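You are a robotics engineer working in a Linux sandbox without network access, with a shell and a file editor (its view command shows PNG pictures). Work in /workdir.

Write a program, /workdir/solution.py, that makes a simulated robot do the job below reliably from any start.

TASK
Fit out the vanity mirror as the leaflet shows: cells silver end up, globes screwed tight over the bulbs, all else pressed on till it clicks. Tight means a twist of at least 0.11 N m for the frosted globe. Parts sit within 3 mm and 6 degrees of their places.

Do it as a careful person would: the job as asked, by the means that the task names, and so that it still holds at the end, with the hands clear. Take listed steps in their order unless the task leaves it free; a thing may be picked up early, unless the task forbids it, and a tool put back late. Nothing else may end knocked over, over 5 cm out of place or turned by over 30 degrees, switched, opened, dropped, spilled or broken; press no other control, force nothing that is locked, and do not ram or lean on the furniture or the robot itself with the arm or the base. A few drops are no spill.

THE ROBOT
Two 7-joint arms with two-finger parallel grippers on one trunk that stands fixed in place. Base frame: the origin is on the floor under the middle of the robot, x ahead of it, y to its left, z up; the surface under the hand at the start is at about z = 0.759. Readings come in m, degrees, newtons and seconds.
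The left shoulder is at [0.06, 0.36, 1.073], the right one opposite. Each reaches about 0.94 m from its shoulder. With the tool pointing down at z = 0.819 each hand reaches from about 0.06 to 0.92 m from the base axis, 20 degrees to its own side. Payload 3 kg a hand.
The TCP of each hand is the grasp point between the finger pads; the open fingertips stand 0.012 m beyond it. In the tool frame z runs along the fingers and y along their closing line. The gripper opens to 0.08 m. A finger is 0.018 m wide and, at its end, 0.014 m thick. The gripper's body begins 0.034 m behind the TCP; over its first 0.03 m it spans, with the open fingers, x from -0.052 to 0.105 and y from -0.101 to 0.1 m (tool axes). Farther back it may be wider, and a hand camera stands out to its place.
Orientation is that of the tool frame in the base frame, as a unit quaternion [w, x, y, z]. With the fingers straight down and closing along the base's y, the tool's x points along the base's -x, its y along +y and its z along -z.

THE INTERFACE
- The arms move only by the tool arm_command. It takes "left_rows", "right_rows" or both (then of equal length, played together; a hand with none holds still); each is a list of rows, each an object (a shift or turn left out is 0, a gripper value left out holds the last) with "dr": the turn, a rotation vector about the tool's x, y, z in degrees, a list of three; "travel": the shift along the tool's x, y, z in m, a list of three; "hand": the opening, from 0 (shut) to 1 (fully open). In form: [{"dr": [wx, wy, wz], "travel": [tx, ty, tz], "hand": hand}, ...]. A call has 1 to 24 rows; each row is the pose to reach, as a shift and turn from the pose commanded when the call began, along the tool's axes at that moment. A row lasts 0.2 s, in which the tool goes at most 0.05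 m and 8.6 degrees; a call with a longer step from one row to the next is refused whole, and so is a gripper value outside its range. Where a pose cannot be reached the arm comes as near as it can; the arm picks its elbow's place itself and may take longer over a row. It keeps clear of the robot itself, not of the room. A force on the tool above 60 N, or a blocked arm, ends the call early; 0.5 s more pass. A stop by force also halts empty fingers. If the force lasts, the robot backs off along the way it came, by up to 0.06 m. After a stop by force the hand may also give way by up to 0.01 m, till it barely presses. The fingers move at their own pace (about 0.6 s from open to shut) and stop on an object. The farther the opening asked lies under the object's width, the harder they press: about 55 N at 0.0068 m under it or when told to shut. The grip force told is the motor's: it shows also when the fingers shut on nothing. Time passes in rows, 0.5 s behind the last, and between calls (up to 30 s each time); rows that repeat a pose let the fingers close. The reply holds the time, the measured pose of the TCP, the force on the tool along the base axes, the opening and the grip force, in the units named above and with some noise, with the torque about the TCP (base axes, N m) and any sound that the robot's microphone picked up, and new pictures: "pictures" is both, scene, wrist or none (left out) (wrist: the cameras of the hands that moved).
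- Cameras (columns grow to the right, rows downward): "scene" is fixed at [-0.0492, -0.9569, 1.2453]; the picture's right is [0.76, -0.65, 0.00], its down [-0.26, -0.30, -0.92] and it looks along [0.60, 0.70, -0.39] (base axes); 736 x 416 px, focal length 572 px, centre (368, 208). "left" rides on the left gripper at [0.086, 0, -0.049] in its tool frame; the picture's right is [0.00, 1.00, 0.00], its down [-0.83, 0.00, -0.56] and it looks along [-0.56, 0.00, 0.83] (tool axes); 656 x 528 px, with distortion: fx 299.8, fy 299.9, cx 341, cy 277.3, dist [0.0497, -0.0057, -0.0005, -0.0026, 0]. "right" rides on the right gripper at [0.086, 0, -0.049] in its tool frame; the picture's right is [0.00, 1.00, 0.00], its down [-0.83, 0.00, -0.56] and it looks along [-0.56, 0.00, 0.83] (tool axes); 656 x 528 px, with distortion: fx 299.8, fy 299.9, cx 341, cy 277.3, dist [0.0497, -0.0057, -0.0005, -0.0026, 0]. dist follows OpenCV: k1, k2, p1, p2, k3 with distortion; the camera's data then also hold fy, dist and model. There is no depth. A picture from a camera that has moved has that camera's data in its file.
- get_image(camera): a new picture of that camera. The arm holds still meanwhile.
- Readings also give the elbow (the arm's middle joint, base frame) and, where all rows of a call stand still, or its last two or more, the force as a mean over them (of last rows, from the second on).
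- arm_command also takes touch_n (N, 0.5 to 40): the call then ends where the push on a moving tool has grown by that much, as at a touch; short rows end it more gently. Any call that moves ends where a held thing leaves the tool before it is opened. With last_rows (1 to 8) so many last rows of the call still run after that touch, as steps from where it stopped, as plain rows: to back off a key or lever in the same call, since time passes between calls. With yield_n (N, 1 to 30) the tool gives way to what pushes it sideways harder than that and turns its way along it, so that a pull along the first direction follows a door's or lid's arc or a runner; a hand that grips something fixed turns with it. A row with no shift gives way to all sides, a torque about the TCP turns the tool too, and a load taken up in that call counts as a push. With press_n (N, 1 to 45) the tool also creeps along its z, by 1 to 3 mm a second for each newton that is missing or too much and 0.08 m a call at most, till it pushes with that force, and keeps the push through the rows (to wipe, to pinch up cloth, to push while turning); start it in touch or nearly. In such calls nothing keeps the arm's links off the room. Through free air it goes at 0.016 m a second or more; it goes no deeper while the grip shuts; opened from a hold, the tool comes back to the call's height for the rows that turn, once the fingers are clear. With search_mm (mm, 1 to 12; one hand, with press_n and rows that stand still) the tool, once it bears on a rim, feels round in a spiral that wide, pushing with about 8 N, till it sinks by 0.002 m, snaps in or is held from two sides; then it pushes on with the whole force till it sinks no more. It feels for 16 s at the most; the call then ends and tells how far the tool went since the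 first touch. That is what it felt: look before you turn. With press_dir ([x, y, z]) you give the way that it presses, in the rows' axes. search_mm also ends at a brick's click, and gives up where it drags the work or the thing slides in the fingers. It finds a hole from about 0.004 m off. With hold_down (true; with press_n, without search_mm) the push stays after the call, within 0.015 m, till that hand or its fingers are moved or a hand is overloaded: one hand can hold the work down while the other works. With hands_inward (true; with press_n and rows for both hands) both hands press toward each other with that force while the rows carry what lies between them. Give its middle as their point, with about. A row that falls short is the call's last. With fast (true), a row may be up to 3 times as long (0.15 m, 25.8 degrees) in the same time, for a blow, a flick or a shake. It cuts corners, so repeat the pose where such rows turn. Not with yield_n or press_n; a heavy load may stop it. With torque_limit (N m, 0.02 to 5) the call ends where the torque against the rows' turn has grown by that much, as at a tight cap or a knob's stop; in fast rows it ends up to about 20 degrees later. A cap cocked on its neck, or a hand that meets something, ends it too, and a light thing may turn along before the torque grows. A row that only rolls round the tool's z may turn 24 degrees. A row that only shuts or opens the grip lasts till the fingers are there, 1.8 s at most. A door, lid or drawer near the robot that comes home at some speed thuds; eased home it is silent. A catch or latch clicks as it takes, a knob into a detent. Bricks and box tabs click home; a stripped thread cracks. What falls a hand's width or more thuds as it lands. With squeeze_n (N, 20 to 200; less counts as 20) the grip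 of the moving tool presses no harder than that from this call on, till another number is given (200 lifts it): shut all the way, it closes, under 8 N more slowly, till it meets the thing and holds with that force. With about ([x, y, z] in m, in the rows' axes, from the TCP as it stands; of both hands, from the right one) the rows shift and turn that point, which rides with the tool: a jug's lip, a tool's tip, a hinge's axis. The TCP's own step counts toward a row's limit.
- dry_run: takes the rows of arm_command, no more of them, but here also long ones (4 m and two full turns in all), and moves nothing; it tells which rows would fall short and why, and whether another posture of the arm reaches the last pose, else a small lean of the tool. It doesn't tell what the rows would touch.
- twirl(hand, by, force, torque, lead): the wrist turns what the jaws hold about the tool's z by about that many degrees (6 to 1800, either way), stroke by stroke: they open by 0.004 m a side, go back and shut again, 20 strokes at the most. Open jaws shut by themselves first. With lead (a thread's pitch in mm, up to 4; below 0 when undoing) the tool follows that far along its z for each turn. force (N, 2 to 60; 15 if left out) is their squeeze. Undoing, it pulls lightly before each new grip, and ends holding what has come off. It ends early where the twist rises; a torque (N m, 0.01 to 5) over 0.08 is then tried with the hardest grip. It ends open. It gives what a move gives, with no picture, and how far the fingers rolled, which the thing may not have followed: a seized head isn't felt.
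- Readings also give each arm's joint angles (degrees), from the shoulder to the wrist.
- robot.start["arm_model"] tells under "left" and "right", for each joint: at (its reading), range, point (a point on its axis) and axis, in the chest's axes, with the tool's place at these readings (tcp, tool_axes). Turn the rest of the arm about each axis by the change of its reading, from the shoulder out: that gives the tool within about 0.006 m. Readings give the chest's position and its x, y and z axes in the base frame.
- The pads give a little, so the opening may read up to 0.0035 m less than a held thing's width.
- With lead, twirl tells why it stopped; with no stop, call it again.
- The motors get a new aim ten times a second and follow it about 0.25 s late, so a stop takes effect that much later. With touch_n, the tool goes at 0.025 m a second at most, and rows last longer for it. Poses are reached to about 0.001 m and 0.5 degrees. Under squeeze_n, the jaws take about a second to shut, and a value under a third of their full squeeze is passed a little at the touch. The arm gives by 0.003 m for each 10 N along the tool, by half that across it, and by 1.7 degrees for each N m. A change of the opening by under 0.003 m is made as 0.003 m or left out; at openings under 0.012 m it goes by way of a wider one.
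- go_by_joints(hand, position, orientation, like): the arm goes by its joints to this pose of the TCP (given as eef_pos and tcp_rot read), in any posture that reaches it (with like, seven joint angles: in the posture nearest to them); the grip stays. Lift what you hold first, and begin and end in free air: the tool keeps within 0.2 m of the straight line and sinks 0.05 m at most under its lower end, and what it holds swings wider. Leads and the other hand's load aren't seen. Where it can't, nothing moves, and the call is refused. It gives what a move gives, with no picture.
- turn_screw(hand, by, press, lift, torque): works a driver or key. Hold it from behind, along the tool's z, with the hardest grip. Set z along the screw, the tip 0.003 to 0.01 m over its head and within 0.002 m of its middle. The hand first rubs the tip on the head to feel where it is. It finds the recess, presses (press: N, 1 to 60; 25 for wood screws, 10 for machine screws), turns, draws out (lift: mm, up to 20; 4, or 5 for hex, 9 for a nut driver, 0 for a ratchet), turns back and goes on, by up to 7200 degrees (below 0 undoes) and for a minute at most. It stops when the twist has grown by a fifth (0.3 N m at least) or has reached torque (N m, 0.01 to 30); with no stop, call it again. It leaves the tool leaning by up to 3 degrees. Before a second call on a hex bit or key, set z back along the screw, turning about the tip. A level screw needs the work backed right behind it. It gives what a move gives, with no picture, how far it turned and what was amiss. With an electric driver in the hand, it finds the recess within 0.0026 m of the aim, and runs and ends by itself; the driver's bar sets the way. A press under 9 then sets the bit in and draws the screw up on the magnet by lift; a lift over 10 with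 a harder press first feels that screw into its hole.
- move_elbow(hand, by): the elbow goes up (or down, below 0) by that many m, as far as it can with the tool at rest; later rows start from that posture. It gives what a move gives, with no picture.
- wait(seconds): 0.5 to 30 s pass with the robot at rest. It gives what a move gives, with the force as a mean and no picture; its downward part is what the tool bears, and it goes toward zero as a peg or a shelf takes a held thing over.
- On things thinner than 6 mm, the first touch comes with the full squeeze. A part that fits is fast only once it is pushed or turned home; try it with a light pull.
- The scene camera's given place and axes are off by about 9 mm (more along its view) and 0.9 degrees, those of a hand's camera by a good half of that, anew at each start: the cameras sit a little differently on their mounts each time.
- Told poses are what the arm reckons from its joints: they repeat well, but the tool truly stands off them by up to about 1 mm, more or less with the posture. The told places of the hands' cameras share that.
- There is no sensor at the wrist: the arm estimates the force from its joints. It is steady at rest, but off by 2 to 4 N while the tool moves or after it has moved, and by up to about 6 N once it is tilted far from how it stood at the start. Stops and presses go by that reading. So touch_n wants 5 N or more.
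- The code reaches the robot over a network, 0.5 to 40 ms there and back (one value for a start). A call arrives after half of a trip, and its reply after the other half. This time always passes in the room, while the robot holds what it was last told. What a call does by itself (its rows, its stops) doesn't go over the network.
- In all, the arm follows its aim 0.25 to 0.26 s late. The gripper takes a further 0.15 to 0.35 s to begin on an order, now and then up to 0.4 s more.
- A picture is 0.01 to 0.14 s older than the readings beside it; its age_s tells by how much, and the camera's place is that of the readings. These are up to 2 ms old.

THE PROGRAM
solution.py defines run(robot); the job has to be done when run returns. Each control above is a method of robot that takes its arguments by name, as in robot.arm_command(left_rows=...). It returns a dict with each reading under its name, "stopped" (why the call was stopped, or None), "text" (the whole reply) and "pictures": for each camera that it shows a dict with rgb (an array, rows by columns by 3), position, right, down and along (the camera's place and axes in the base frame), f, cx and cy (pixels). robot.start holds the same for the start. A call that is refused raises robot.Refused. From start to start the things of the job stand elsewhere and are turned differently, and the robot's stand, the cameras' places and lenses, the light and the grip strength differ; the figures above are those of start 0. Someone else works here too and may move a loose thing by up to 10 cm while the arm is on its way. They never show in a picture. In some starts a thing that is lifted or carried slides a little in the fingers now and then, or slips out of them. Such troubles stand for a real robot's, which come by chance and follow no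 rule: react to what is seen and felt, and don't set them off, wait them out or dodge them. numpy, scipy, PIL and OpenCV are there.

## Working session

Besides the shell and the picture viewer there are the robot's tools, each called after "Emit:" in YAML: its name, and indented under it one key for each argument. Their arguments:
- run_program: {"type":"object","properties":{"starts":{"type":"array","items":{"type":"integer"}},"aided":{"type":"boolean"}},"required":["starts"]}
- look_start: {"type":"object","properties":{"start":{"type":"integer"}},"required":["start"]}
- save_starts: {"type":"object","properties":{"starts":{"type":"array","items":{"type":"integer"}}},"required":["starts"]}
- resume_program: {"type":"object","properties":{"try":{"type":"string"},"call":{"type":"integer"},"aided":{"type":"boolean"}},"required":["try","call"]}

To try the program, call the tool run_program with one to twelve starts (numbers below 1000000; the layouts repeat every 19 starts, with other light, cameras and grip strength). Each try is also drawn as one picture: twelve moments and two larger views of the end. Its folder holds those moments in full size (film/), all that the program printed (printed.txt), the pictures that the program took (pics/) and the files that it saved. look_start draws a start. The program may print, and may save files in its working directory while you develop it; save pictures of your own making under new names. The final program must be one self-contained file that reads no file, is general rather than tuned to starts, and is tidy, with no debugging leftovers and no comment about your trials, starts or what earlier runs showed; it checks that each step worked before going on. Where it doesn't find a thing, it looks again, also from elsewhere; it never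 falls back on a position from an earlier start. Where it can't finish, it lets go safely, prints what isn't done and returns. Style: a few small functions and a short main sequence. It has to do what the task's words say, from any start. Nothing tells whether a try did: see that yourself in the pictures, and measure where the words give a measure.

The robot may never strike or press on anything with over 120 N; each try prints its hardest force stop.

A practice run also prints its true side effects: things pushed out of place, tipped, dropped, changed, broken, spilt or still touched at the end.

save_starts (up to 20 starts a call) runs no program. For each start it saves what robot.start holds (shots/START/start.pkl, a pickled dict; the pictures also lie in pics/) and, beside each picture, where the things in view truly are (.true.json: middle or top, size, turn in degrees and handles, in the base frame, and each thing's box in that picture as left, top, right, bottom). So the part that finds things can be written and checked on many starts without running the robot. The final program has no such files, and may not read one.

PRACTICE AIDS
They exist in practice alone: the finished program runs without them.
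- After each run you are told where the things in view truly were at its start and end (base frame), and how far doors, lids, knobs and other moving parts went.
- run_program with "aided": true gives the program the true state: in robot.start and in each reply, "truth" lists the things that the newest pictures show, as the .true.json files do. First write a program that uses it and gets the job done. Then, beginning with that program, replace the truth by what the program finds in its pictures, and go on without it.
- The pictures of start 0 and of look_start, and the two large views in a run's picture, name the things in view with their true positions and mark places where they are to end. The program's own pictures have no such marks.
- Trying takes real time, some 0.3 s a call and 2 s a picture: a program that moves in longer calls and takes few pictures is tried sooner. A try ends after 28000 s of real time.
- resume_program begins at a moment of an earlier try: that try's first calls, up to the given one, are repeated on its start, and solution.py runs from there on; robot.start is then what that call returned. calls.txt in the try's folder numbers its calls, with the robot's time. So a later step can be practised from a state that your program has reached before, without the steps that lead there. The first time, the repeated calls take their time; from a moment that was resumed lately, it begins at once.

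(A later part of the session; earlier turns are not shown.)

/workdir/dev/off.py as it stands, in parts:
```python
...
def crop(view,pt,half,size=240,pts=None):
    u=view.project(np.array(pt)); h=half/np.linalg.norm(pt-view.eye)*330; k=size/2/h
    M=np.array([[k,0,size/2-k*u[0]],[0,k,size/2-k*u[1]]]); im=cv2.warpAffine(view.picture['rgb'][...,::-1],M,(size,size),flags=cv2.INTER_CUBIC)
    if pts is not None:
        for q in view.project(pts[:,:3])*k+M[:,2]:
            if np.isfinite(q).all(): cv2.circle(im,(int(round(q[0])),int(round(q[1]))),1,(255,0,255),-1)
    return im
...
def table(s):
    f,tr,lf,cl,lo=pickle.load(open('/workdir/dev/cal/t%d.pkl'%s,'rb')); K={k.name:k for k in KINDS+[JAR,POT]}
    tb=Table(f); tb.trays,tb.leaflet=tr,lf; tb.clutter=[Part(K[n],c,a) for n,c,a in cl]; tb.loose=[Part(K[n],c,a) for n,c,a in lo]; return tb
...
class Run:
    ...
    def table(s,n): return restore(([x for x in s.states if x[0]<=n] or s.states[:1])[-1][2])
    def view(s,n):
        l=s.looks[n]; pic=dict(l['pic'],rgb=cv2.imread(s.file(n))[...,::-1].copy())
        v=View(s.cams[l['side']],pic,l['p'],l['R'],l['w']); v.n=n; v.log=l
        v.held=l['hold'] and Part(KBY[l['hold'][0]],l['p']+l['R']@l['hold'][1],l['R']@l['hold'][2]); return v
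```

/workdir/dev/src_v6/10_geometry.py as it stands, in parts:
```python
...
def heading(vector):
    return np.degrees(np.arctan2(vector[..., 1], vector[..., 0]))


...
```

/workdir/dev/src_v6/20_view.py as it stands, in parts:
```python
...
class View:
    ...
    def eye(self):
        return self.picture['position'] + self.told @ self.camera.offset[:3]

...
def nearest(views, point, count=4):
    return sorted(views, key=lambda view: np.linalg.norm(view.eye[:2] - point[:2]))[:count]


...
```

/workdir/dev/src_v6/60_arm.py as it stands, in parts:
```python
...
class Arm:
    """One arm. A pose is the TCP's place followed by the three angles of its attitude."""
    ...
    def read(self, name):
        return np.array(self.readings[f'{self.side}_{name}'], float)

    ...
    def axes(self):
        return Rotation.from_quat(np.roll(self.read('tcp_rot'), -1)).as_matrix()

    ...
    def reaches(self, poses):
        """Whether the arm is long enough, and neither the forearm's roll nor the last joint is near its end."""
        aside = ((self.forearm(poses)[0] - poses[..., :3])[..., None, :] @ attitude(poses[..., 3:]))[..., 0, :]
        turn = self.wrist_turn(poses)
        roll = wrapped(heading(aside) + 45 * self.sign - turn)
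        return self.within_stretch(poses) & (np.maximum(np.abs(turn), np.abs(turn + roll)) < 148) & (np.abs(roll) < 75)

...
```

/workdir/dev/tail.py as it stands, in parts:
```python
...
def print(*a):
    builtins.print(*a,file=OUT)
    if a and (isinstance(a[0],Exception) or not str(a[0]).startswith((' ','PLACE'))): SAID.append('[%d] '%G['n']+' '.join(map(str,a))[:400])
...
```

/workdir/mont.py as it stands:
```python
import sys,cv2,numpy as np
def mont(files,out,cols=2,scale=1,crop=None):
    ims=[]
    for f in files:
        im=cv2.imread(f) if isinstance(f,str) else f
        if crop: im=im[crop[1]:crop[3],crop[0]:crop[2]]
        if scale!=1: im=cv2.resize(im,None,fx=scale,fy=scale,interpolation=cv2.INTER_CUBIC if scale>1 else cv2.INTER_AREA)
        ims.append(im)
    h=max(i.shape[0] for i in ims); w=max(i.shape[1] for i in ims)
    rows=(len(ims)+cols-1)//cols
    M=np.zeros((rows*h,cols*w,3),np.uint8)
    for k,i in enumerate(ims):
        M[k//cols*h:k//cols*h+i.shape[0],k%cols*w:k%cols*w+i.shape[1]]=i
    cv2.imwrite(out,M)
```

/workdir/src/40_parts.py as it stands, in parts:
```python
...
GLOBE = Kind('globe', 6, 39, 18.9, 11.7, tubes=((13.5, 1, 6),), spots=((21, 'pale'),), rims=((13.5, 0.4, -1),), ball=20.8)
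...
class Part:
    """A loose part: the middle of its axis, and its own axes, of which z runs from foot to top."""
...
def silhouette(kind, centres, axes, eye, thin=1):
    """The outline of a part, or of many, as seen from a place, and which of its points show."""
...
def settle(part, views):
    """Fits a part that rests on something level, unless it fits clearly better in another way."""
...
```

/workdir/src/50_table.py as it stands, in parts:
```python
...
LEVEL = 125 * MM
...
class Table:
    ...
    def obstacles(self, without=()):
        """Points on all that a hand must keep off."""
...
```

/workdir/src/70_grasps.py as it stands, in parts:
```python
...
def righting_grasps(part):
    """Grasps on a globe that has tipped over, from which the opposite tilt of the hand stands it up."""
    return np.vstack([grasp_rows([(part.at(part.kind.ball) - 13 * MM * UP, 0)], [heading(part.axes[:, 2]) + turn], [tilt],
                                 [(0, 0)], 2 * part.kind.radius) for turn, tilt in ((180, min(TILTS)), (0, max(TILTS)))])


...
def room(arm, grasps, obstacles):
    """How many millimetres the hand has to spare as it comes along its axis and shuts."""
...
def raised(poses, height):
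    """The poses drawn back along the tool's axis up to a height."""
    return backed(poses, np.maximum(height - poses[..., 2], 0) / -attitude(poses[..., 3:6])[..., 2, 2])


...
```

Emit:
resume_program:
  try: "038_start56"
  call: 1580

```text
start 56: the program ran to its end; ended at 3170 s after 74 calls; force stops 0; side effects: vm globe1 on the floor; nail tips was pushed out of place; picture: runs/039_start56/film.png
truly, at the start (base frame, m): vanity mirror frame middle [0.596, 0.13, 0.78], turned -87.0 degrees; battery cell middle [0.657, 0.534, 0.791], turned -179.0 degrees; battery cell middle [0.641, 0.429, 0.791], turned -87.0 degrees; small bulb middle [0.658, -0.162, 0.772], turned 27.0 degrees; small bulb middle [0.665, 0.411, 0.772], turned 30.0 degrees; small bulb middle [0.706, -0.043, 0.767], turned -170.0 degrees; small bulb middle [0.484, 0.314, 0.767], turned 69.0 degrees; small bulb middle [0.682, -0.287, 0.772], turned 141.0 degrees; frosted globe middle [0.575, 0.515, 0.785], turned -87.0 degrees; frosted globe middle [0.61, -0.105, 0.785], turned -86.0 degrees; frosted globe middle [0.579, 0.436, 0.785], turned -87.0 degrees; frosted globe middle [0.616, -0.184, 0.785], turned -86.0 degrees; frosted globe middle [0.583, 0.356, 0.785], turned -87.0 degrees; frosted globe middle [0.621, -0.264, 0.785], turned -86.0 degrees; battery cover middle [0.645, 0.359, 0.777], turned -87.0 degrees; dimmer knob middle [0.558, -0.17, 0.773], turned 158.0 degrees
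truly, at the end (base frame, m): vanity mirror frame middle [0.596, 0.13, 0.78], turned -87.0 degrees; small bulb middle [0.529, 0.089, 0.8], turned -18.0 degrees; frosted globe middle [0.658, 0.252, 0.805], turned 110.0 degrees; frosted globe middle [0.103, 0.504, 0.02], turned 154.0 degrees; frosted globe middle [0.667, 0.097, 0.805], turned 180.0 degrees; frosted globe middle [0.635, -0.081, 0.785], turned 147.0 degrees; frosted globe middle [0.663, 0.175, 0.805], turned 122.0 degrees; frosted globe middle [0.521, 0.245, 0.805], turned -97.0 degrees; battery cover middle [0.603, -0.002, 0.807], turned -87.0 degrees; dimmer knob middle [0.6, 0.051, 0.792], turned 178.0 degrees; magnifying mirror middle [0.592, 0.21, 0.791], turned -6.0 degrees
truly, parts that move: brush washer button slides from 0 (shut) to 4 (open) mm: -0 at the start, -0 to -0 on the way, -0 at the end; brush washer disc turns from 0 (shut) to 360 (open) degrees: 0 at the start, 0 to 0 on the way, 0 at the end; hair clip drawer slides from 0 (shut) to 343 (open) mm: 0 at the start, 0 to 0 on the way, 0 at the end
[1608] SLOPES [(90, np.float64(0.84))] | [1614] no globe can be taken | [1651] no globe can be taken | [1654] a globe could not be fitted | [1654] END fitted 15 calls 1654 looks 22
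```

```bash
cd /workdir; grep -v "lowered [12]\|firm\|stopped in\|aim yaw\|seen\|foot\|screwed" runs/039_start56/log.txt | cut -c1-140 | sed -n '1,60p'
```

```text
  LOOSE [('glo', 0.62, 65, -258)]
SLOPES [(90, np.float64(0.84))]
PLACE 15 globe (-69, 0) t 3065.7
 move left globe upright [  28.3 -252.5  -10. ] worth -0.5 fit
    [1608] mark
  slope 90 heading 0 merit 0.10
  pick left globe shift [-1.  -1.3  2. ] turn 0.0 merit 0.99 grasp [280.    0.    0.   37.8  12.    5.5] lift 10.2
no globe can be taken
PLACE 15 globe (-69, 0) t 3093.9
  LOOSE [('glo', 0.83, 28, -253)]
 move left globe upright [  28.3 -252.6  -10. ] worth 8.5 fit
    [1645] mark
  slope 90 heading 0 merit 0.83
  pick left globe shift [-1.1 -1.2  2. ] turn 0.0 merit 0.98 grasp [280.    0.    0.   37.8  12.    5.5] lift 10.4
no globe can be taken
a globe could not be fitted
    [1654] mark
END fitted 15 calls 1654 looks 22
```

```bash
cd /workdir && cat > dev/u36.py <<'E'
exec(open('/workdir/dev/off.py').read())
R=Run('039_start56'); N=list(R.looks); tb=R.table(1654); p=tb.loose[0]; print(p.slope,heading(p.axes[:,2]),p.centre)
S=[R.view(n) for n in N if n<=1645][-9:]; V=nearest(S,p.centre); q=settle(Part(GLOBE,p.centre,np.eye(3)),V); print([(l.merit,o.merit,o.slope) for l,o in ODD]); o=ODD[0][1]
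ims=[]
for v in V:
    s,vis=silhouette(GLOBE,o.centre,o.axes,v.eye); ims.append(crop(v,o.centre,0.04,300,s[vis]))
cv2.imwrite('/workdir/v/a.png',np.hstack(ims))
g=righting_grasps(p)[::4]
for side in ('left','right'):
    a=Arm(None,side,{}); print(side,g[:,3:5].tolist(),a.reaches(g[:,:6]),a.reaches(raised(g,tb.top+LEVEL)),room(a,g,tb.obstacles([p])))
E
python dev/u36.py
```

```text
-30.668823963115265 59.73595931763824 [ 0.63 -0.08  0.79]
[(np.float64(0.8265895953757225), np.float64(0.7757352941176471), np.float64(-27.732911868505624))]
left [[239.73595931763825, -15.0], [59.73595931763824, 42.0]] [ True  True] [ True  True] [ -3.86 -11.63]
right [[239.73595931763825, -15.0], [59.73595931763824, 42.0]] [False  True] [False False] [ -3.86 -11.63]
```

View /workdir/v/a.png

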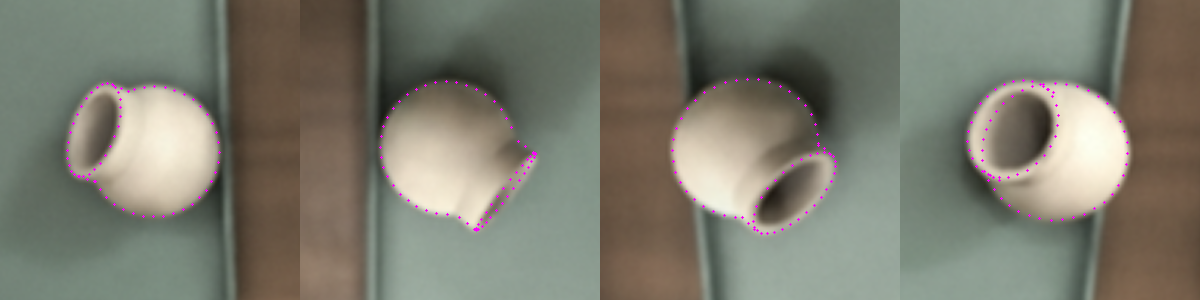

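```bash
cd /workdir && ls src dev/src_v6 && wc -l src/* && diff -r src dev/src_v6 | head -400
```

```text
dev/src_v6:
00_head.py
10_geometry.py
20_view.py
30_frame.py
40_parts.py
50_table.py
60_arm.py
65_survey.py
70_grasps.py
80_handling.py
85_fitting.py
90_job.py

src:
00_head.py
10_geometry.py
20_view.py
30_frame.py
40_parts.py
50_table.py
60_arm.py
65_survey.py
70_grasps.py
80_handling.py
85_fitting.py
90_job.py
   25 src/00_head.py
   72 src/10_geometry.py
  163 src/20_view.py
   77 src/30_frame.py
  214 src/40_parts.py
  158 src/50_table.py
  172 src/60_arm.py
   67 src/65_survey.py
  131 src/70_grasps.py
  209 src/80_handling.py
  205 src/85_fitting.py
  122 src/90_job.py
 1615 total
diff -r src/40_parts.py dev/src_v6/40_parts.py
45,48d44
<     def slope(self):
<         return np.degrees(np.arcsin(np.clip(self.axes[2, 2], -1, 1)))
< 
<     @property
50,54c46
<         return self.slope > 74
< 
<     @property
<     def tipped(self):
<         return not (self.upright or self.kind.lies)
---
>         return self.axes[2, 2] > 0.96
184c176
<     return [settle(part, nearest(views, part.centre)) for part in found
---
>     return [settle(part, nearest(views, part.centre), (4, 3, 2, 2)) for part in found
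188,212c180,182
< def odd_rest(part, views):
<     """The likeliest pose of a globe that has tipped over, or of a lying part that leans on something."""
<     yaw = heading(part.axes[:, 2])
<     if part.kind.ball:
<         angles, shifts = lattice(np.arange(0, 360, 15), np.arange(70, 170, 15)), lattice(*[(-1.5, 0, 1.5)] * 3)
<     else:
<         angles = lattice((yaw, yaw + 180), np.arange(58, 123, 8))
<         shifts = lattice(np.arange(-12, 13, 3), np.arange(-7.5, 8, 1.5), np.arange(0, 18, 2))
<     turns, centres = turned(*angles.reshape(-1, 2).T), part.centre + shifts.reshape(-1, 3) @ turned(yaw).T * MM
<     scores = np.array([edge_share(part.kind, views, centres, axes) for axes in turns])
<     fits = [refine(Part(part.kind, centres[scores[i].argmax()], turns[i]), views, [2, 2, 2, 8, 8, 0], (5, 4, 3, 2, 2), turns[i])
<             for i in np.argsort(-scores.max(1))[:5]]
<     return max(fits, key=lambda each: each.merit)
< 
< 
< def settle(part, views):
<     """Fits a part that rests on something level, unless it fits clearly better in another way."""
<     level = refine(part, views, [2, 2, 1, 0, 0, 8 if part.kind.length or not part.upright else 0], (4, 3, 2, 2))
<     if 0.3 < level.merit < (0.88 if part.kind.ball else 0 if part.upright else 0.65):
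<         odd = odd_rest(level, views)
<         if DEBUG: ODD.append((level, odd))
<         distinct = odd.slope < 31 if part.kind.ball else abs(odd.slope) > 12
<         if distinct and odd.merit > max(level.merit + 0.08, 0.58):
<             return odd
<     return level
---
> def settle(part, views, reaches):
>     """Fits a part that rests on something level."""
>     return refine(part, views, [2, 2, 1, 0, 0, 8 if part.kind.length or not part.upright else 0], reaches)
diff -r src/50_table.py dev/src_v6/50_table.py
99,101c99
<         """Searches for a part close round the spot where it was seen; a tipped globe may hide its neck from here."""
<         if part.tipped:
<             return refine(part, views, [2, 2, 1, 2, 2, 2], (8, 5, 3, 2, 2))
---
>         """Searches for a part close round the spot where it was seen."""
diff -r src/70_grasps.py dev/src_v6/70_grasps.py
37,49d36
< def righting_grasps(part):
<     """Grasps on a globe that has tipped over, from which the opposite tilt of the hand stands it up."""
<     return np.vstack([grasp_rows([(part.at(part.kind.ball) - 13 * MM * UP, 0)], [heading(part.axes[:, 2]) + turn], [tilt],
<                                  [(0, 0)], 2 * part.kind.radius) for turn, tilt in ((180, min(TILTS)), (0, max(TILTS)))])
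< 
< 
< def ready_grasps(part):
<     """The grasps from which a part can go on to its place."""
<     if part.upright:
<         return standing_grasps(part)
<     return giving_grasps(part) if part.kind.lies and abs(part.slope) < 12 else np.empty((0, 9))
< 
< 
52,53c39,40
<     if part.upright or part.tipped:
<         return standing_grasps(part, TILTS) if part.upright else righting_grasps(part)
---
>     if part.upright:
>         return standing_grasps(part, TILTS)
119,120c106
<     if len(grasps):
<         grasps = grasps[arm.reaches(grasps[:, :6]) & arm.reaches(raised(grasps, table.top + LEVEL))]
---
>     grasps = grasps[arm.reaches(grasps[:, :6]) & arm.reaches(raised(grasps, table.top + LEVEL))]
diff -r src/80_handling.py dev/src_v6/80_handling.py
5c5
<     """A held part in the tool's axes, and the grasp in which it can be set down, measured from the floor under it."""
---
>     """A held part in the tool's axes, and the grasp that it was taken with, measured from the floor under it."""
79c79
<     if np.linalg.norm(shift) > 3 * MM or abs(turn) > 10 or abs(seen.slope - part.slope) > 12:
---
>     if np.linalg.norm(shift) > 3 * MM or abs(turn) > 10 or seen.upright != part.upright:
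92d91
<     """Takes a part up. A tipped globe is to be set down standing or, if that is too far round, with its neck low."""
94,96d92
<     if part.tipped:
<         swing = min(np.ptp(TILTS), (90 if part.slope > 0 else 15) - part.slope)
<         arm.hold.grasp[[2, 4]] += (4 * MM if part.slope > 0 else 0), -np.sign(grasp[4]) * swing
107a104,108
> 
> 
> def ready_grasps(part):
>     """The grasps from which a part can go on to its place."""
>     return standing_grasps(part) if part.upright else giving_grasps(part)
diff -r src/90_job.py dev/src_v6/90_job.py
18c18
<     return arms[0] if part.upright or part.tipped else arms[1]
---
>     return arms[0] if part.upright else arms[1]
29c29
<             ('drag', -7.5, dragging_grasps, [] if part.upright or part.tipped else arms)]
---
>             ('drag', -7.5, dragging_grasps, [] if part.upright else arms)]
64,66d63
<             if part.tipped:
<                 park(arm, table)
<                 look_again(arms, table, 0)
```

```bash
cd /workdir && cat mk.py
```

```text
"""mk.py [try:call] [key=value ...] [extra.py] -> dev build of solution.py ; mk.py final -> tidy build"""
import sys,glob,pickle,base64,re
src=''.join(open(f).read() for f in sorted(glob.glob('/workdir/src/*.py')))
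if sys.argv[1:]==['final']:
    out=''.join(l for l in src.splitlines(True) if 'if DEBUG' not in l)
else:
    opt,state,extra={},None,''
    for a in sys.argv[1:]:
        if ':' in a:
            t,n=a.split(':'); n=int(n); opt['n0']=n
            try: S=pickle.load(open(f'/workdir/runs/{t}/log.pkl','rb'))['states']; st=[s for s in S if s[0]<=n][-1][2]
            except FileNotFoundError: st=pickle.load(open(f'/workdir/runs/{t}/state.pkl','rb'))
            state=base64.b64encode(pickle.dumps(st)).decode()
        elif '=' in a: k,v=a.split('='); opt[k]=eval(v)
        else: extra+=open(a).read()
    out=src+f'\nOPT={opt!r}\nSTATE={state!r}\n'+open('/workdir/dev/tail.py').read()+extra
compile(out,'solution.py','exec'); open('/workdir/solution.py','w').write(out); print('built',len(out.splitlines()),'lines')
```

```bash
cd /workdir && cp -r src dev/src_v7 && cp dev/src_v6/* src/ && python mk.py final && sed -n 1,420p solution.py
```

```text
built 1548 lines
"""Fits out the vanity mirror: cells, cover, magnifying mirror, knob, bulbs, globes.

The left hand fits every part. The right hand brings what lies out of the left one's reach
and holds lying parts up for it. Both hand cameras are calibrated on the frame first.
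Lengths are in metres and angles in degrees; tables of shapes are in millimetres.
"""
import contextlib
import itertools
from dataclasses import dataclass, field
from functools import cached_property

import cv2
import numpy as np
from scipy import ndimage
from scipy.optimize import least_squares
from scipy.spatial.transform import Rotation

MM = 0.001
UP = np.array([0.0, 0.0, 1.0])


class Trouble(Exception):
    """A step did not work; the text says how."""


# ---------------------------------------------------------------- geometry

def unit(vectors):
    return vectors / np.maximum(np.linalg.norm(vectors, axis=-1, keepdims=True), 1e-12)


def turned(yaw, tilt=0.0, roll=0.0):
    """Rotation matrices from turns about z, then y, then x."""
    angles = np.stack(np.broadcast_arrays(yaw, tilt, roll), -1)
    return Rotation.from_euler('ZYX', angles, degrees=True).as_matrix()


def attitude(angles):
    """The tool's axes. At zero it points down, with its camera on the robot's side."""
    return turned(*np.asarray(angles, float).T) * [-1.0, 1.0, -1.0]


def angles_of(axes):
    return Rotation.from_matrix(axes * [-1.0, 1.0, -1.0]).as_euler('ZYX', degrees=True)


def heading(vector):
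    return np.degrees(np.arctan2(vector[..., 1], vector[..., 0]))


def wrapped(angle, period=360):
    return (angle + period / 2) % period - period / 2


def placed(pose, points):
    """Points given in the axes of a pose (x, y, z, yaw[, tilt, roll]), in the base frame."""
    return pose[:3] + np.asarray(points) @ turned(*pose[3:]).T


def local(pose, points):
    return (np.asarray(points) - pose[:3]) @ turned(*pose[3:])


def lattice(*axes):
    return np.stack(np.meshgrid(*axes, indexing='ij'), -1)


def circle(centre, radius, count=24):
    """Points on a level circle with their tangents, as rows of six numbers."""
    angle = np.arange(count) * 2 * np.pi / count
    out = np.stack([np.cos(angle), np.sin(angle), 0 * angle], 1)
    return np.hstack([(centre + radius * out) * MM, np.cross(UP, out)])


def segment(start, end, step=6.0):
    start, end = np.array(start, float), np.array(end, float)
    count = max(2, round(np.linalg.norm(end - start) / step))
    share = (np.arange(count)[:, None] + 0.5) / count
    return np.hstack([(start + share * (end - start)) * MM, np.tile(unit(end - start), (count, 1))])


def rectangle(x0, x1, y0, y1, z, step=6.0):
    corners = [(x0, y0, z), (x1, y0, z), (x1, y1, z), (x0, y1, z)]
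    return np.vstack([segment(corners[i - 1], corners[i], step) for i in range(4)])


def block(x0, x1, y0, y1, low, high):
    """Points on the sides and the top of a box."""
    top = lattice(np.arange(x0, x1, 12), np.arange(y0, y1, 12), [high]).reshape(-1, 3) * MM
    sides = [rectangle(x0, x1, y0, y1, z, step)[:, :3] for z, step in ((low, 8), ((low + high) / 2, 8), (high, 3))]
    return np.vstack([top, *sides])


def moved(outline, pose):
    return np.hstack([placed(pose, outline[:, :3]), outline[:, 3:] @ turned(*pose[3:]).T])


# ---------------------------------------------------------------- pictures

@dataclass
class Camera:
    """How far a hand camera sits off its told place, and the colour it gives to white."""
    offset: np.ndarray = field(default_factory=lambda: np.zeros(6))
    white: np.ndarray = field(default_factory=lambda: np.full(3, 200.0))


def pick_pixels(image, pixels, smooth=cv2.INTER_LINEAR):
    flat = np.nan_to_num(pixels, nan=-9.0).astype(np.float32).reshape(-1, 2)
    padded = np.vstack([flat, np.zeros((1024 - len(flat) % 1024, 2), np.float32)])
    values = cv2.remap(image, padded.reshape(-1, 1024, 2), None, smooth, borderMode=cv2.BORDER_REPLICATE)
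    return values.reshape(len(padded), -1)[:len(flat)].reshape(pixels.shape[:-1] + image.shape[2:])


def edge_field(image, blur):
    """Per pixel the direction of its edge, at twice the angle, with a length up to one."""
    image = cv2.GaussianBlur(image, (0, 0), 0.8)
    gx, gy = cv2.Sobel(image, -1, 1, 0) / 8, cv2.Sobel(image, -1, 0, 1) / 8
    doubled = np.dstack([(gy * gy - gx * gx).sum(2), -(2 * gx * gy).sum(2)])
    doubled /= np.linalg.norm(doubled, axis=2, keepdims=True) + 40
    return cv2.GaussianBlur(doubled, (0, 0), blur)


def doubled_angle(directions):
    x, y = np.moveaxis(unit(directions[..., :2]), -1, 0)
    return np.stack([x * x - y * y, 2 * x * y], -1)


class View:
    """One picture of a hand camera, with the pose of the tool when it was taken."""

    def __init__(self, camera, picture, tcp, axes, opening):
        self.camera, self.picture, self.tcp, self.axes, self.opening = camera, picture, tcp, axes, opening
        self.rgb = cv2.GaussianBlur(picture['rgb'].astype(np.float32), (0, 0), 0.6)
        told = np.stack([picture['right'], picture['down'], picture['along']], 1)
        self.told = Rotation.from_matrix(told).as_matrix()

    @property
    def eye(self):
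        return self.picture['position'] + self.told @ self.camera.offset[:3]

    @cached_property
    def edge_field(self):
        return edge_field(self.rgb, 1.5)

    @cached_property
    def tints(self):
        """Where the picture has each of the parts' colours."""
        red, green, blue = np.moveaxis(self.rgb / self.camera.white + 0.01, 2, 0)
        red, blue = red / green, blue / green
        masks = {'yellow': (blue < 0.65) & (red > 0.9) & (red < 1.35) & (green > 0.2),
                 'copper': (red > 1.2) & (blue < 0.95),
                 'green': (red < 0.7) & (blue < 0.97),
                 'pale': (np.abs(red - 1) < 0.11) & (np.abs(blue - 1) < 0.11) & (green > 0.35)}
        return {name: mask.astype(np.float32) for name, mask in masks.items()}

    def project(self, points):
        """Pixels of points; those behind the camera or far to its side get none."""
        axes = self.told @ Rotation.from_rotvec(self.camera.offset[3:]).as_matrix()
        x, y, depth = np.moveaxis((points - self.eye) @ axes, -1, 0)
        depth = np.where(2 * depth > np.hypot(x, y), depth, np.nan)
        x, y, lens = x / depth, y / depth, self.picture
        k1, k2, p1, p2, k3 = lens['dist']
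        r2 = x * x + y * y
        gain = 1 + r2 * (k1 + r2 * (k2 + r2 * k3))
        u = x * gain + 2 * p1 * x * y + p2 * (r2 + 2 * x * x)
        v = y * gain + 2 * p2 * x * y + p1 * (r2 + 2 * y * y)
        return np.stack([lens['cx'] + lens['f'] * u, lens['cy'] + lens['fy'] * v], -1)

    @cached_property
    def open_sight(self):
        """The pixels that are neither at the picture's border nor on a finger."""
        mask = np.zeros(self.rgb.shape[:2], np.float32)
        mask[5:-5, 5:-5] = 1
        for side in (-1, 1):
            corners = [(x, side * (self.opening / 2 / MM + y), z) for x in (-10, 10)
                       for y, z in ((-1, 13), (15, 13), (-1, -40), (28, -22), (28, -40))]
            pixels = self.project(self.tcp + np.array(corners) * MM @ self.axes.T)
            cv2.fillConvexPoly(mask, cv2.convexHull(pixels[np.isfinite(pixels[:, 0])].astype(np.int32)), 0)
        return mask

    def shows(self, pixels):
        return pick_pixels(self.open_sight, pixels, cv2.INTER_NEAREST) > 0

    def trace(self, outline):
        """The pixels of an outline and its directions there."""
        pixels = self.project(outline[..., :3])
        return pixels, unit(self.project(outline[..., :3] + 0.1 * MM * outline[..., 3:]) - pixels)

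    def edges(self, outline, reach):
        """For each point of an outline: its pixel, its normal, and how far along that the edge lies."""
        pixels, along = self.trace(outline)
        normal = along[:, ::-1] * [1, -1]
        steps = np.arange(-reach - 1, reach + 1.01, 0.25)
        line = pixels[:, None] + normal[:, None] * steps[:, None]
        profile = sum(pick_pixels(self.rgb, line + side * along[:, None], cv2.INTER_CUBIC) for side in (-1, 0, 1))
        slope, steps = np.linalg.norm(profile[:, 4:] - profile[:, :-4], axis=2) / 3, steps[3:-3]
        before, here, after = slope[:, :-2], slope[:, 1:-1], slope[:, 2:]
        merit = (here >= before) * (here > after) * (here > 4) * here * np.exp(-(steps / reach) ** 2)
        best = np.arange(len(merit)), merit.argmax(1)
        bend = np.minimum(before[best] - 2 * here[best] + after[best], -1e-6)
        offset = steps[best[1]] + 0.125 * (before[best] - after[best]) / bend
        return pixels, normal, np.where(merit[best] > 0, offset, np.nan)


def nearest(views, point, count=4):
    return sorted(views, key=lambda view: np.linalg.norm(view.eye[:2] - point[:2]))[:count]


def fit(model, guess, slack, reaches, fingers_too=False):
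    """Adjusts numbers until the outlines made from them lie on the pictures' edges.

    model(numbers) lists (view, outline, which points show); slack is how far each number
    may be off its guess. Returns the numbers and the share of points that lie on an edge.
    """
    guess, slack = np.array(guess, float), np.array(slack, float)
    numbers, free = guess.copy(), np.flatnonzero(slack)
    for reach in reaches:
        outlines = model(numbers)
        found = [view.edges(outline, reach) for view, outline, _ in outlines]
        pixels, normal, offset = (np.concatenate(column) for column in zip(*found))
        shown = np.concatenate([visible & (view.shows(seen[0]) | fingers_too)
                                for (view, _, visible), seen in zip(outlines, found)])
        used = shown & np.isfinite(offset)
        nudged = []
        for i in free:
            trial = numbers + 0.01 * slack[i] * (np.arange(len(guess)) == i)
            there = np.concatenate([view.project(outline[:, :3]) for view, outline, _ in model(trial)])
            nudged.append(100 * ((there - pixels) * normal).sum(1)[used])
        slopes, miss = np.nan_to_num(np.array(nudged).T), offset[used]
        for _ in range(5):
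            weighted = slopes.T / (1 + (miss / max(reach / 4, 0.4)) ** 2)
            step = np.linalg.solve(weighted @ slopes + np.eye(len(free)),
                                   weighted @ offset[used] - (numbers - guess)[free] / slack[free])
            miss = offset[used] - slopes @ step
        numbers[free] += step * slack[free]
    return numbers, (np.abs(miss) < 0.8).sum() / max(shown.sum(), 20)


def match(view, outline, pose, span, turns, lifts=(0.0,), pitch=1.5 * MM):
    """Slides and turns a flat outline round a pose; returns the pose where it meets most edges."""
    half, shift = int(np.linalg.norm(outline[:, :2], axis=1).max() / pitch) + 20, int(span / pitch)
    steps = np.arange(-half - shift, half + shift + 1) * pitch
    best = (-np.inf, pose)
    for lift in lifts:
        pixels = view.project(pose[:3] + lattice(steps, steps, [lift])[:, :, 0].transpose(1, 0, 2))
        edges = edge_field(pick_pixels(view.rgb, pixels), 1.2) * view.shows(pixels)[..., None]
        for turn in turns:
            trial = pose + [0, 0, lift, turn]
            lines = moved(outline, trial)
            rays = lines[:, :3] - view.eye
            flat = view.eye + rays * (trial[2] - view.eye[2]) / rays[:, 2:]
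            column, row = np.clip(np.round((flat - trial[:3])[:, :2] / pitch) + half, 0, 2 * half).astype(int).T
            pattern = np.zeros((2 * half + 1, 2 * half + 1, 2), np.float32)
            pattern[row, column] = doubled_angle(lines[:, 3:])
            _, score, _, at = cv2.minMaxLoc(cv2.matchTemplate(edges, pattern, cv2.TM_CCORR))
            if score > best[0]:
                best = (score, trial + [(at[0] - shift) * pitch, (at[1] - shift) * pitch, 0, 0])
    return best[1]


# ---------------------------------------------------------------- the frame
# Its origin is amid the six sockets, level with their tops; y runs from the cell holder to the far end.

SOCKETS = [(x, y) for x in (69, -69) for y in (78, 0, -78)]
CELL_HOLES = [(11.5, -173.6), (-11.5, -173.6)]
HOLDER, STUD, SHAFT = (0, -173.6), (0, 39), (0, -120)
FRAME_HEIGHT = 33 * MM


def frame_outline(covered=()):
    """The frame's sharp edges, without the sockets that carry something."""
    lines = [rectangle(-89, 89, -98, 104, -11, 5), rectangle(-79.8, 79.8, -192.1, -155.1, 0.8, 4)]
    for x, y in SOCKETS:
        if (x, y) not in covered:
            lines += [circle([x, y, 0], 10), circle([x, y, -1.5], 4.3, 16)]
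        lines.append(circle([x, y, -10.3], 14.7))
    return np.vstack(lines)


def fit_frame(view, outline, pose, slack, reaches):
    return fit(lambda trial: [(view, moved(outline, trial), True)], pose, slack, reaches)


def find_frame(view, guess, span, turn):
    """The frame's pose in a picture of a camera that need not be calibrated."""
    outline = frame_outline()
    pose = match(view, outline, guess, span, np.arange(-turn, turn + 1, 2.0), np.arange(-20, 21, 10) * MM)
    pose = match(view, outline, pose, 10 * MM, np.arange(-2, 2.1, 1.0), np.arange(-8, 9, 4) * MM)
    return fit_frame(view, outline, np.r_[pose, 0, 0], [0.005, 0.005, 0.01, 2, 1, 1], (5, 4, 3, 2, 2))


def finger_outline(view):
    """The edges of the open finger pads that the hand's own camera sees."""
    lines = []
    for side in (-1, 1):
        pad = side * view.opening / 2 / MM
        lines += [segment([8.7, pad + side * 9.4, -4], [8.7, pad + side * 9.4, 7], 0.5),
                  segment([8.7, pad + side * 1.5, 9.3], [8.7, pad + side * 8, 9.3], 0.3),
                  segment([-8.7, pad + side, -6], [-8.7, pad + side * 5, -6], 0.3)]
    lines = np.vstack(lines)
    return np.hstack([view.tcp + lines[:, :3] @ view.axes.T, lines[:, 3:] @ view.axes.T])


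def calibrate(views, guess):
    """Finds a camera's true place from pictures of the frame and the fingers; returns the frame's pose."""
    camera, outline = views[0].camera, frame_outline()
    found = [(view, *find_frame(view, guess, 35 * MM, 2)) for view in views]
    found = [(view, view.project(placed(pose, outline[:, :3]))) for view, pose, share in found if share > 0.4]
    if len(found) < 3:
        raise Trouble('the frame does not show well enough to calibrate a camera')
    shown = [view.shows(pixels) for view, pixels in found]
    fingers = [(view, finger_outline(view), True) for view, _ in found if view.opening > 0.03]

    def misses(numbers):
        camera.offset = numbers[4:]
        return np.concatenate([(view.project(placed(numbers[:4], outline[:, :3])) - pixels)[inside].ravel()
                               for (view, pixels), inside in zip(found, shown)])

    def model(numbers):
        camera.offset = numbers[4:10]
        return fingers + [(view, moved(outline, numbers[:4] + [*arm_error, 0]), inside)
                          for (view, _), arm_error, inside in zip(found, numbers[10:].reshape(-1, 3), shown)]

    slack = np.r_[0.01, 0.01, 0.01, 1.0, [0.006] * 3, [0.01] * 3]
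    rough = least_squares(misses, np.r_[guess, camera.offset], x_scale=slack, loss='soft_l1').x
    errors = np.ones(3 * len(found))
    numbers, share = fit(model, np.r_[rough, 0 * errors], np.r_[slack, 0.25 * MM * errors], (7, 5, 4, 3, 2, 2), True)
    if share < 0.55:
        raise Trouble('the pictures of the frame do not agree')
    camera.offset = numbers[4:10]
    band = placed(numbers[:4], lattice(np.arange(-80, 81, 10), [-145, -105], [-10]).reshape(-1, 3) * MM)
    camera.white = np.median(np.vstack([pick_pixels(view.rgb, view.project(band))[view.shows(view.project(band))]
                                        for view, _ in found]), 0)
    return numbers[:4]


# ---------------------------------------------------------------- the parts

@dataclass(frozen=True)
class Kind:
    """The shape of a thing, measured up its axis from its foot."""
    name: str
    count: int
    height: float
    radius: float
    hold: float = 0.0    # how far down the fingertips come when it stands
    tubes: tuple = ()    # radius, from, to
    rims: tuple = ()     # radius, where, and which way its flat face looks (0: it has none)
    spots: tuple = ()    # where on the axis which colour shows
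    ball: float = 0.0    # where the centre of a ball lies
    length: float = 0.0  # the long side of a box
    lies: bool = False   # whether it also rests on its side


CELL = Kind('cell', 2, 50, 7, 37.5, tubes=((7, 1, 48),), spots=((22, 'green'), (8, 'green')), lies=True,
            rims=((7, 0, -1), (7, 35, 0), (6.8, 49, 1), (2.6, 49.6, 1)))
COVER = Kind('cover', 1, 24, 15, 8, spots=((24, 'copper'),), length=53)
MIRROR = Kind('magnifying mirror', 1, 16, 24, 3.5, tubes=((24, 1, 14),),
              rims=((24, 0, -1), (23.6, 15, 1), (21.5, 16, 1)))
KNOB = Kind('knob', 1, 16, 12, 3.5, tubes=((12, 1, 14),), spots=((16, 'copper'),), rims=((12, 0, -1), (11.8, 14.5, 1)))
BULB = Kind('bulb', 6, 31, 6.5, 15.5, tubes=((4, 0.5, 8.5), (6.5, 9.5, 21), (6, 22, 26)), lies=True,
            spots=((26.5, 'yellow'), (13, 'pale')), rims=((3.9, 0.4, -1), (6.5, 9.2, -1), (6.3, 21.1, 0), (3.8, 30.7, 1)))
GLOBE = Kind('globe', 6, 39, 18.9, 11.7, tubes=((13.5, 1, 6),), spots=((21, 'pale'),), rims=((13.5, 0.4, -1),), ball=20.8)
KINDS = [CELL, COVER, MIRROR, KNOB, BULB, GLOBE]
JAR = Kind('jar', 1, 101, 50, rims=((49, 101, 1),))
POT = Kind('pot', 2, 66, 42, rims=((41, 66, 1),))


@dataclass(eq=False)
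class Part:
    """A loose part: the middle of its axis, and its own axes, of which z runs from foot to top."""
    kind: Kind
    centre: np.ndarray
    axes: np.ndarray
    merit: float = 0.0

    def at(self, along):
        return self.centre + self.axes[:, 2] * (along - self.kind.height / 2) * MM

    @property
    def upright(self):
        return self.axes[2, 2] > 0.96

    @property
    def skin(self):
        """Points all over its surface."""
        kind, middle = self.kind, self.kind.height / 2
        if kind.length:
            points = block(-kind.length / 2, kind.length / 2, -kind.radius, kind.radius, 0, kind.height)
        else:
            levels, tubes = np.linspace(0, kind.height, 11), np.array(kind.tubes or [(kind.radius, 0, 1)])
            radii = np.interp(levels, tubes[:, 1:].ravel(), tubes[:, 0].repeat(2))
            if kind.ball:
                radii = np.sqrt(np.maximum(kind.radius ** 2 - (levels - kind.ball) ** 2, radii ** 2 * (levels < kind.ball)))
            points = np.vstack([circle([0, 0, level], radius, 30)[:, :3] for level, radius in zip(levels, radii)])
        return self.centre + (points - middle * MM * UP) @ self.axes.T


def box_lines(kind, eye):
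    half = np.array([kind.length / 2, kind.radius, kind.height / 2])
    for axis, signs in itertools.product(range(3), itertools.product((-1, 1), repeat=2)):
        others, along = [i for i in range(3) if i != axis], np.eye(3)[axis]
        points = np.linspace(-0.85, 0.85, round(half[axis] / 2))[:, None] * along * half
        points[:, others] = signs * half[others]
        yield points + [0, 0, half[2]], along, ((eye - [0, 0, half[2]])[..., others] * signs > half[others]).any(-1)


def round_lines(kind, eye):
    bearing, distance = np.arctan2(eye[..., 1], eye[..., 0]), np.hypot(eye[..., 0], eye[..., 1]) + 1e-6

    def outward(angle):
        return np.stack([np.cos(angle), np.sin(angle), 0 * angle], -1)

    for (radius, low, high), side in itertools.product(kind.tubes, (-1, 1)):
        out = outward(bearing + side * np.arccos(np.minimum(radius / distance, 1)))
        count = max(3, round((high - low) / 2.5))
        steep = distance > 0.3 * np.abs(eye[..., 2] - high)
        yield radius * out + np.linspace(low, high, count)[:, None] * UP, UP, steep
    for radius, level, face in kind.rims:
        out = outward(np.linspace(0, 2 * np.pi, round(10 + 1.5 * radius), endpoint=False))
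```

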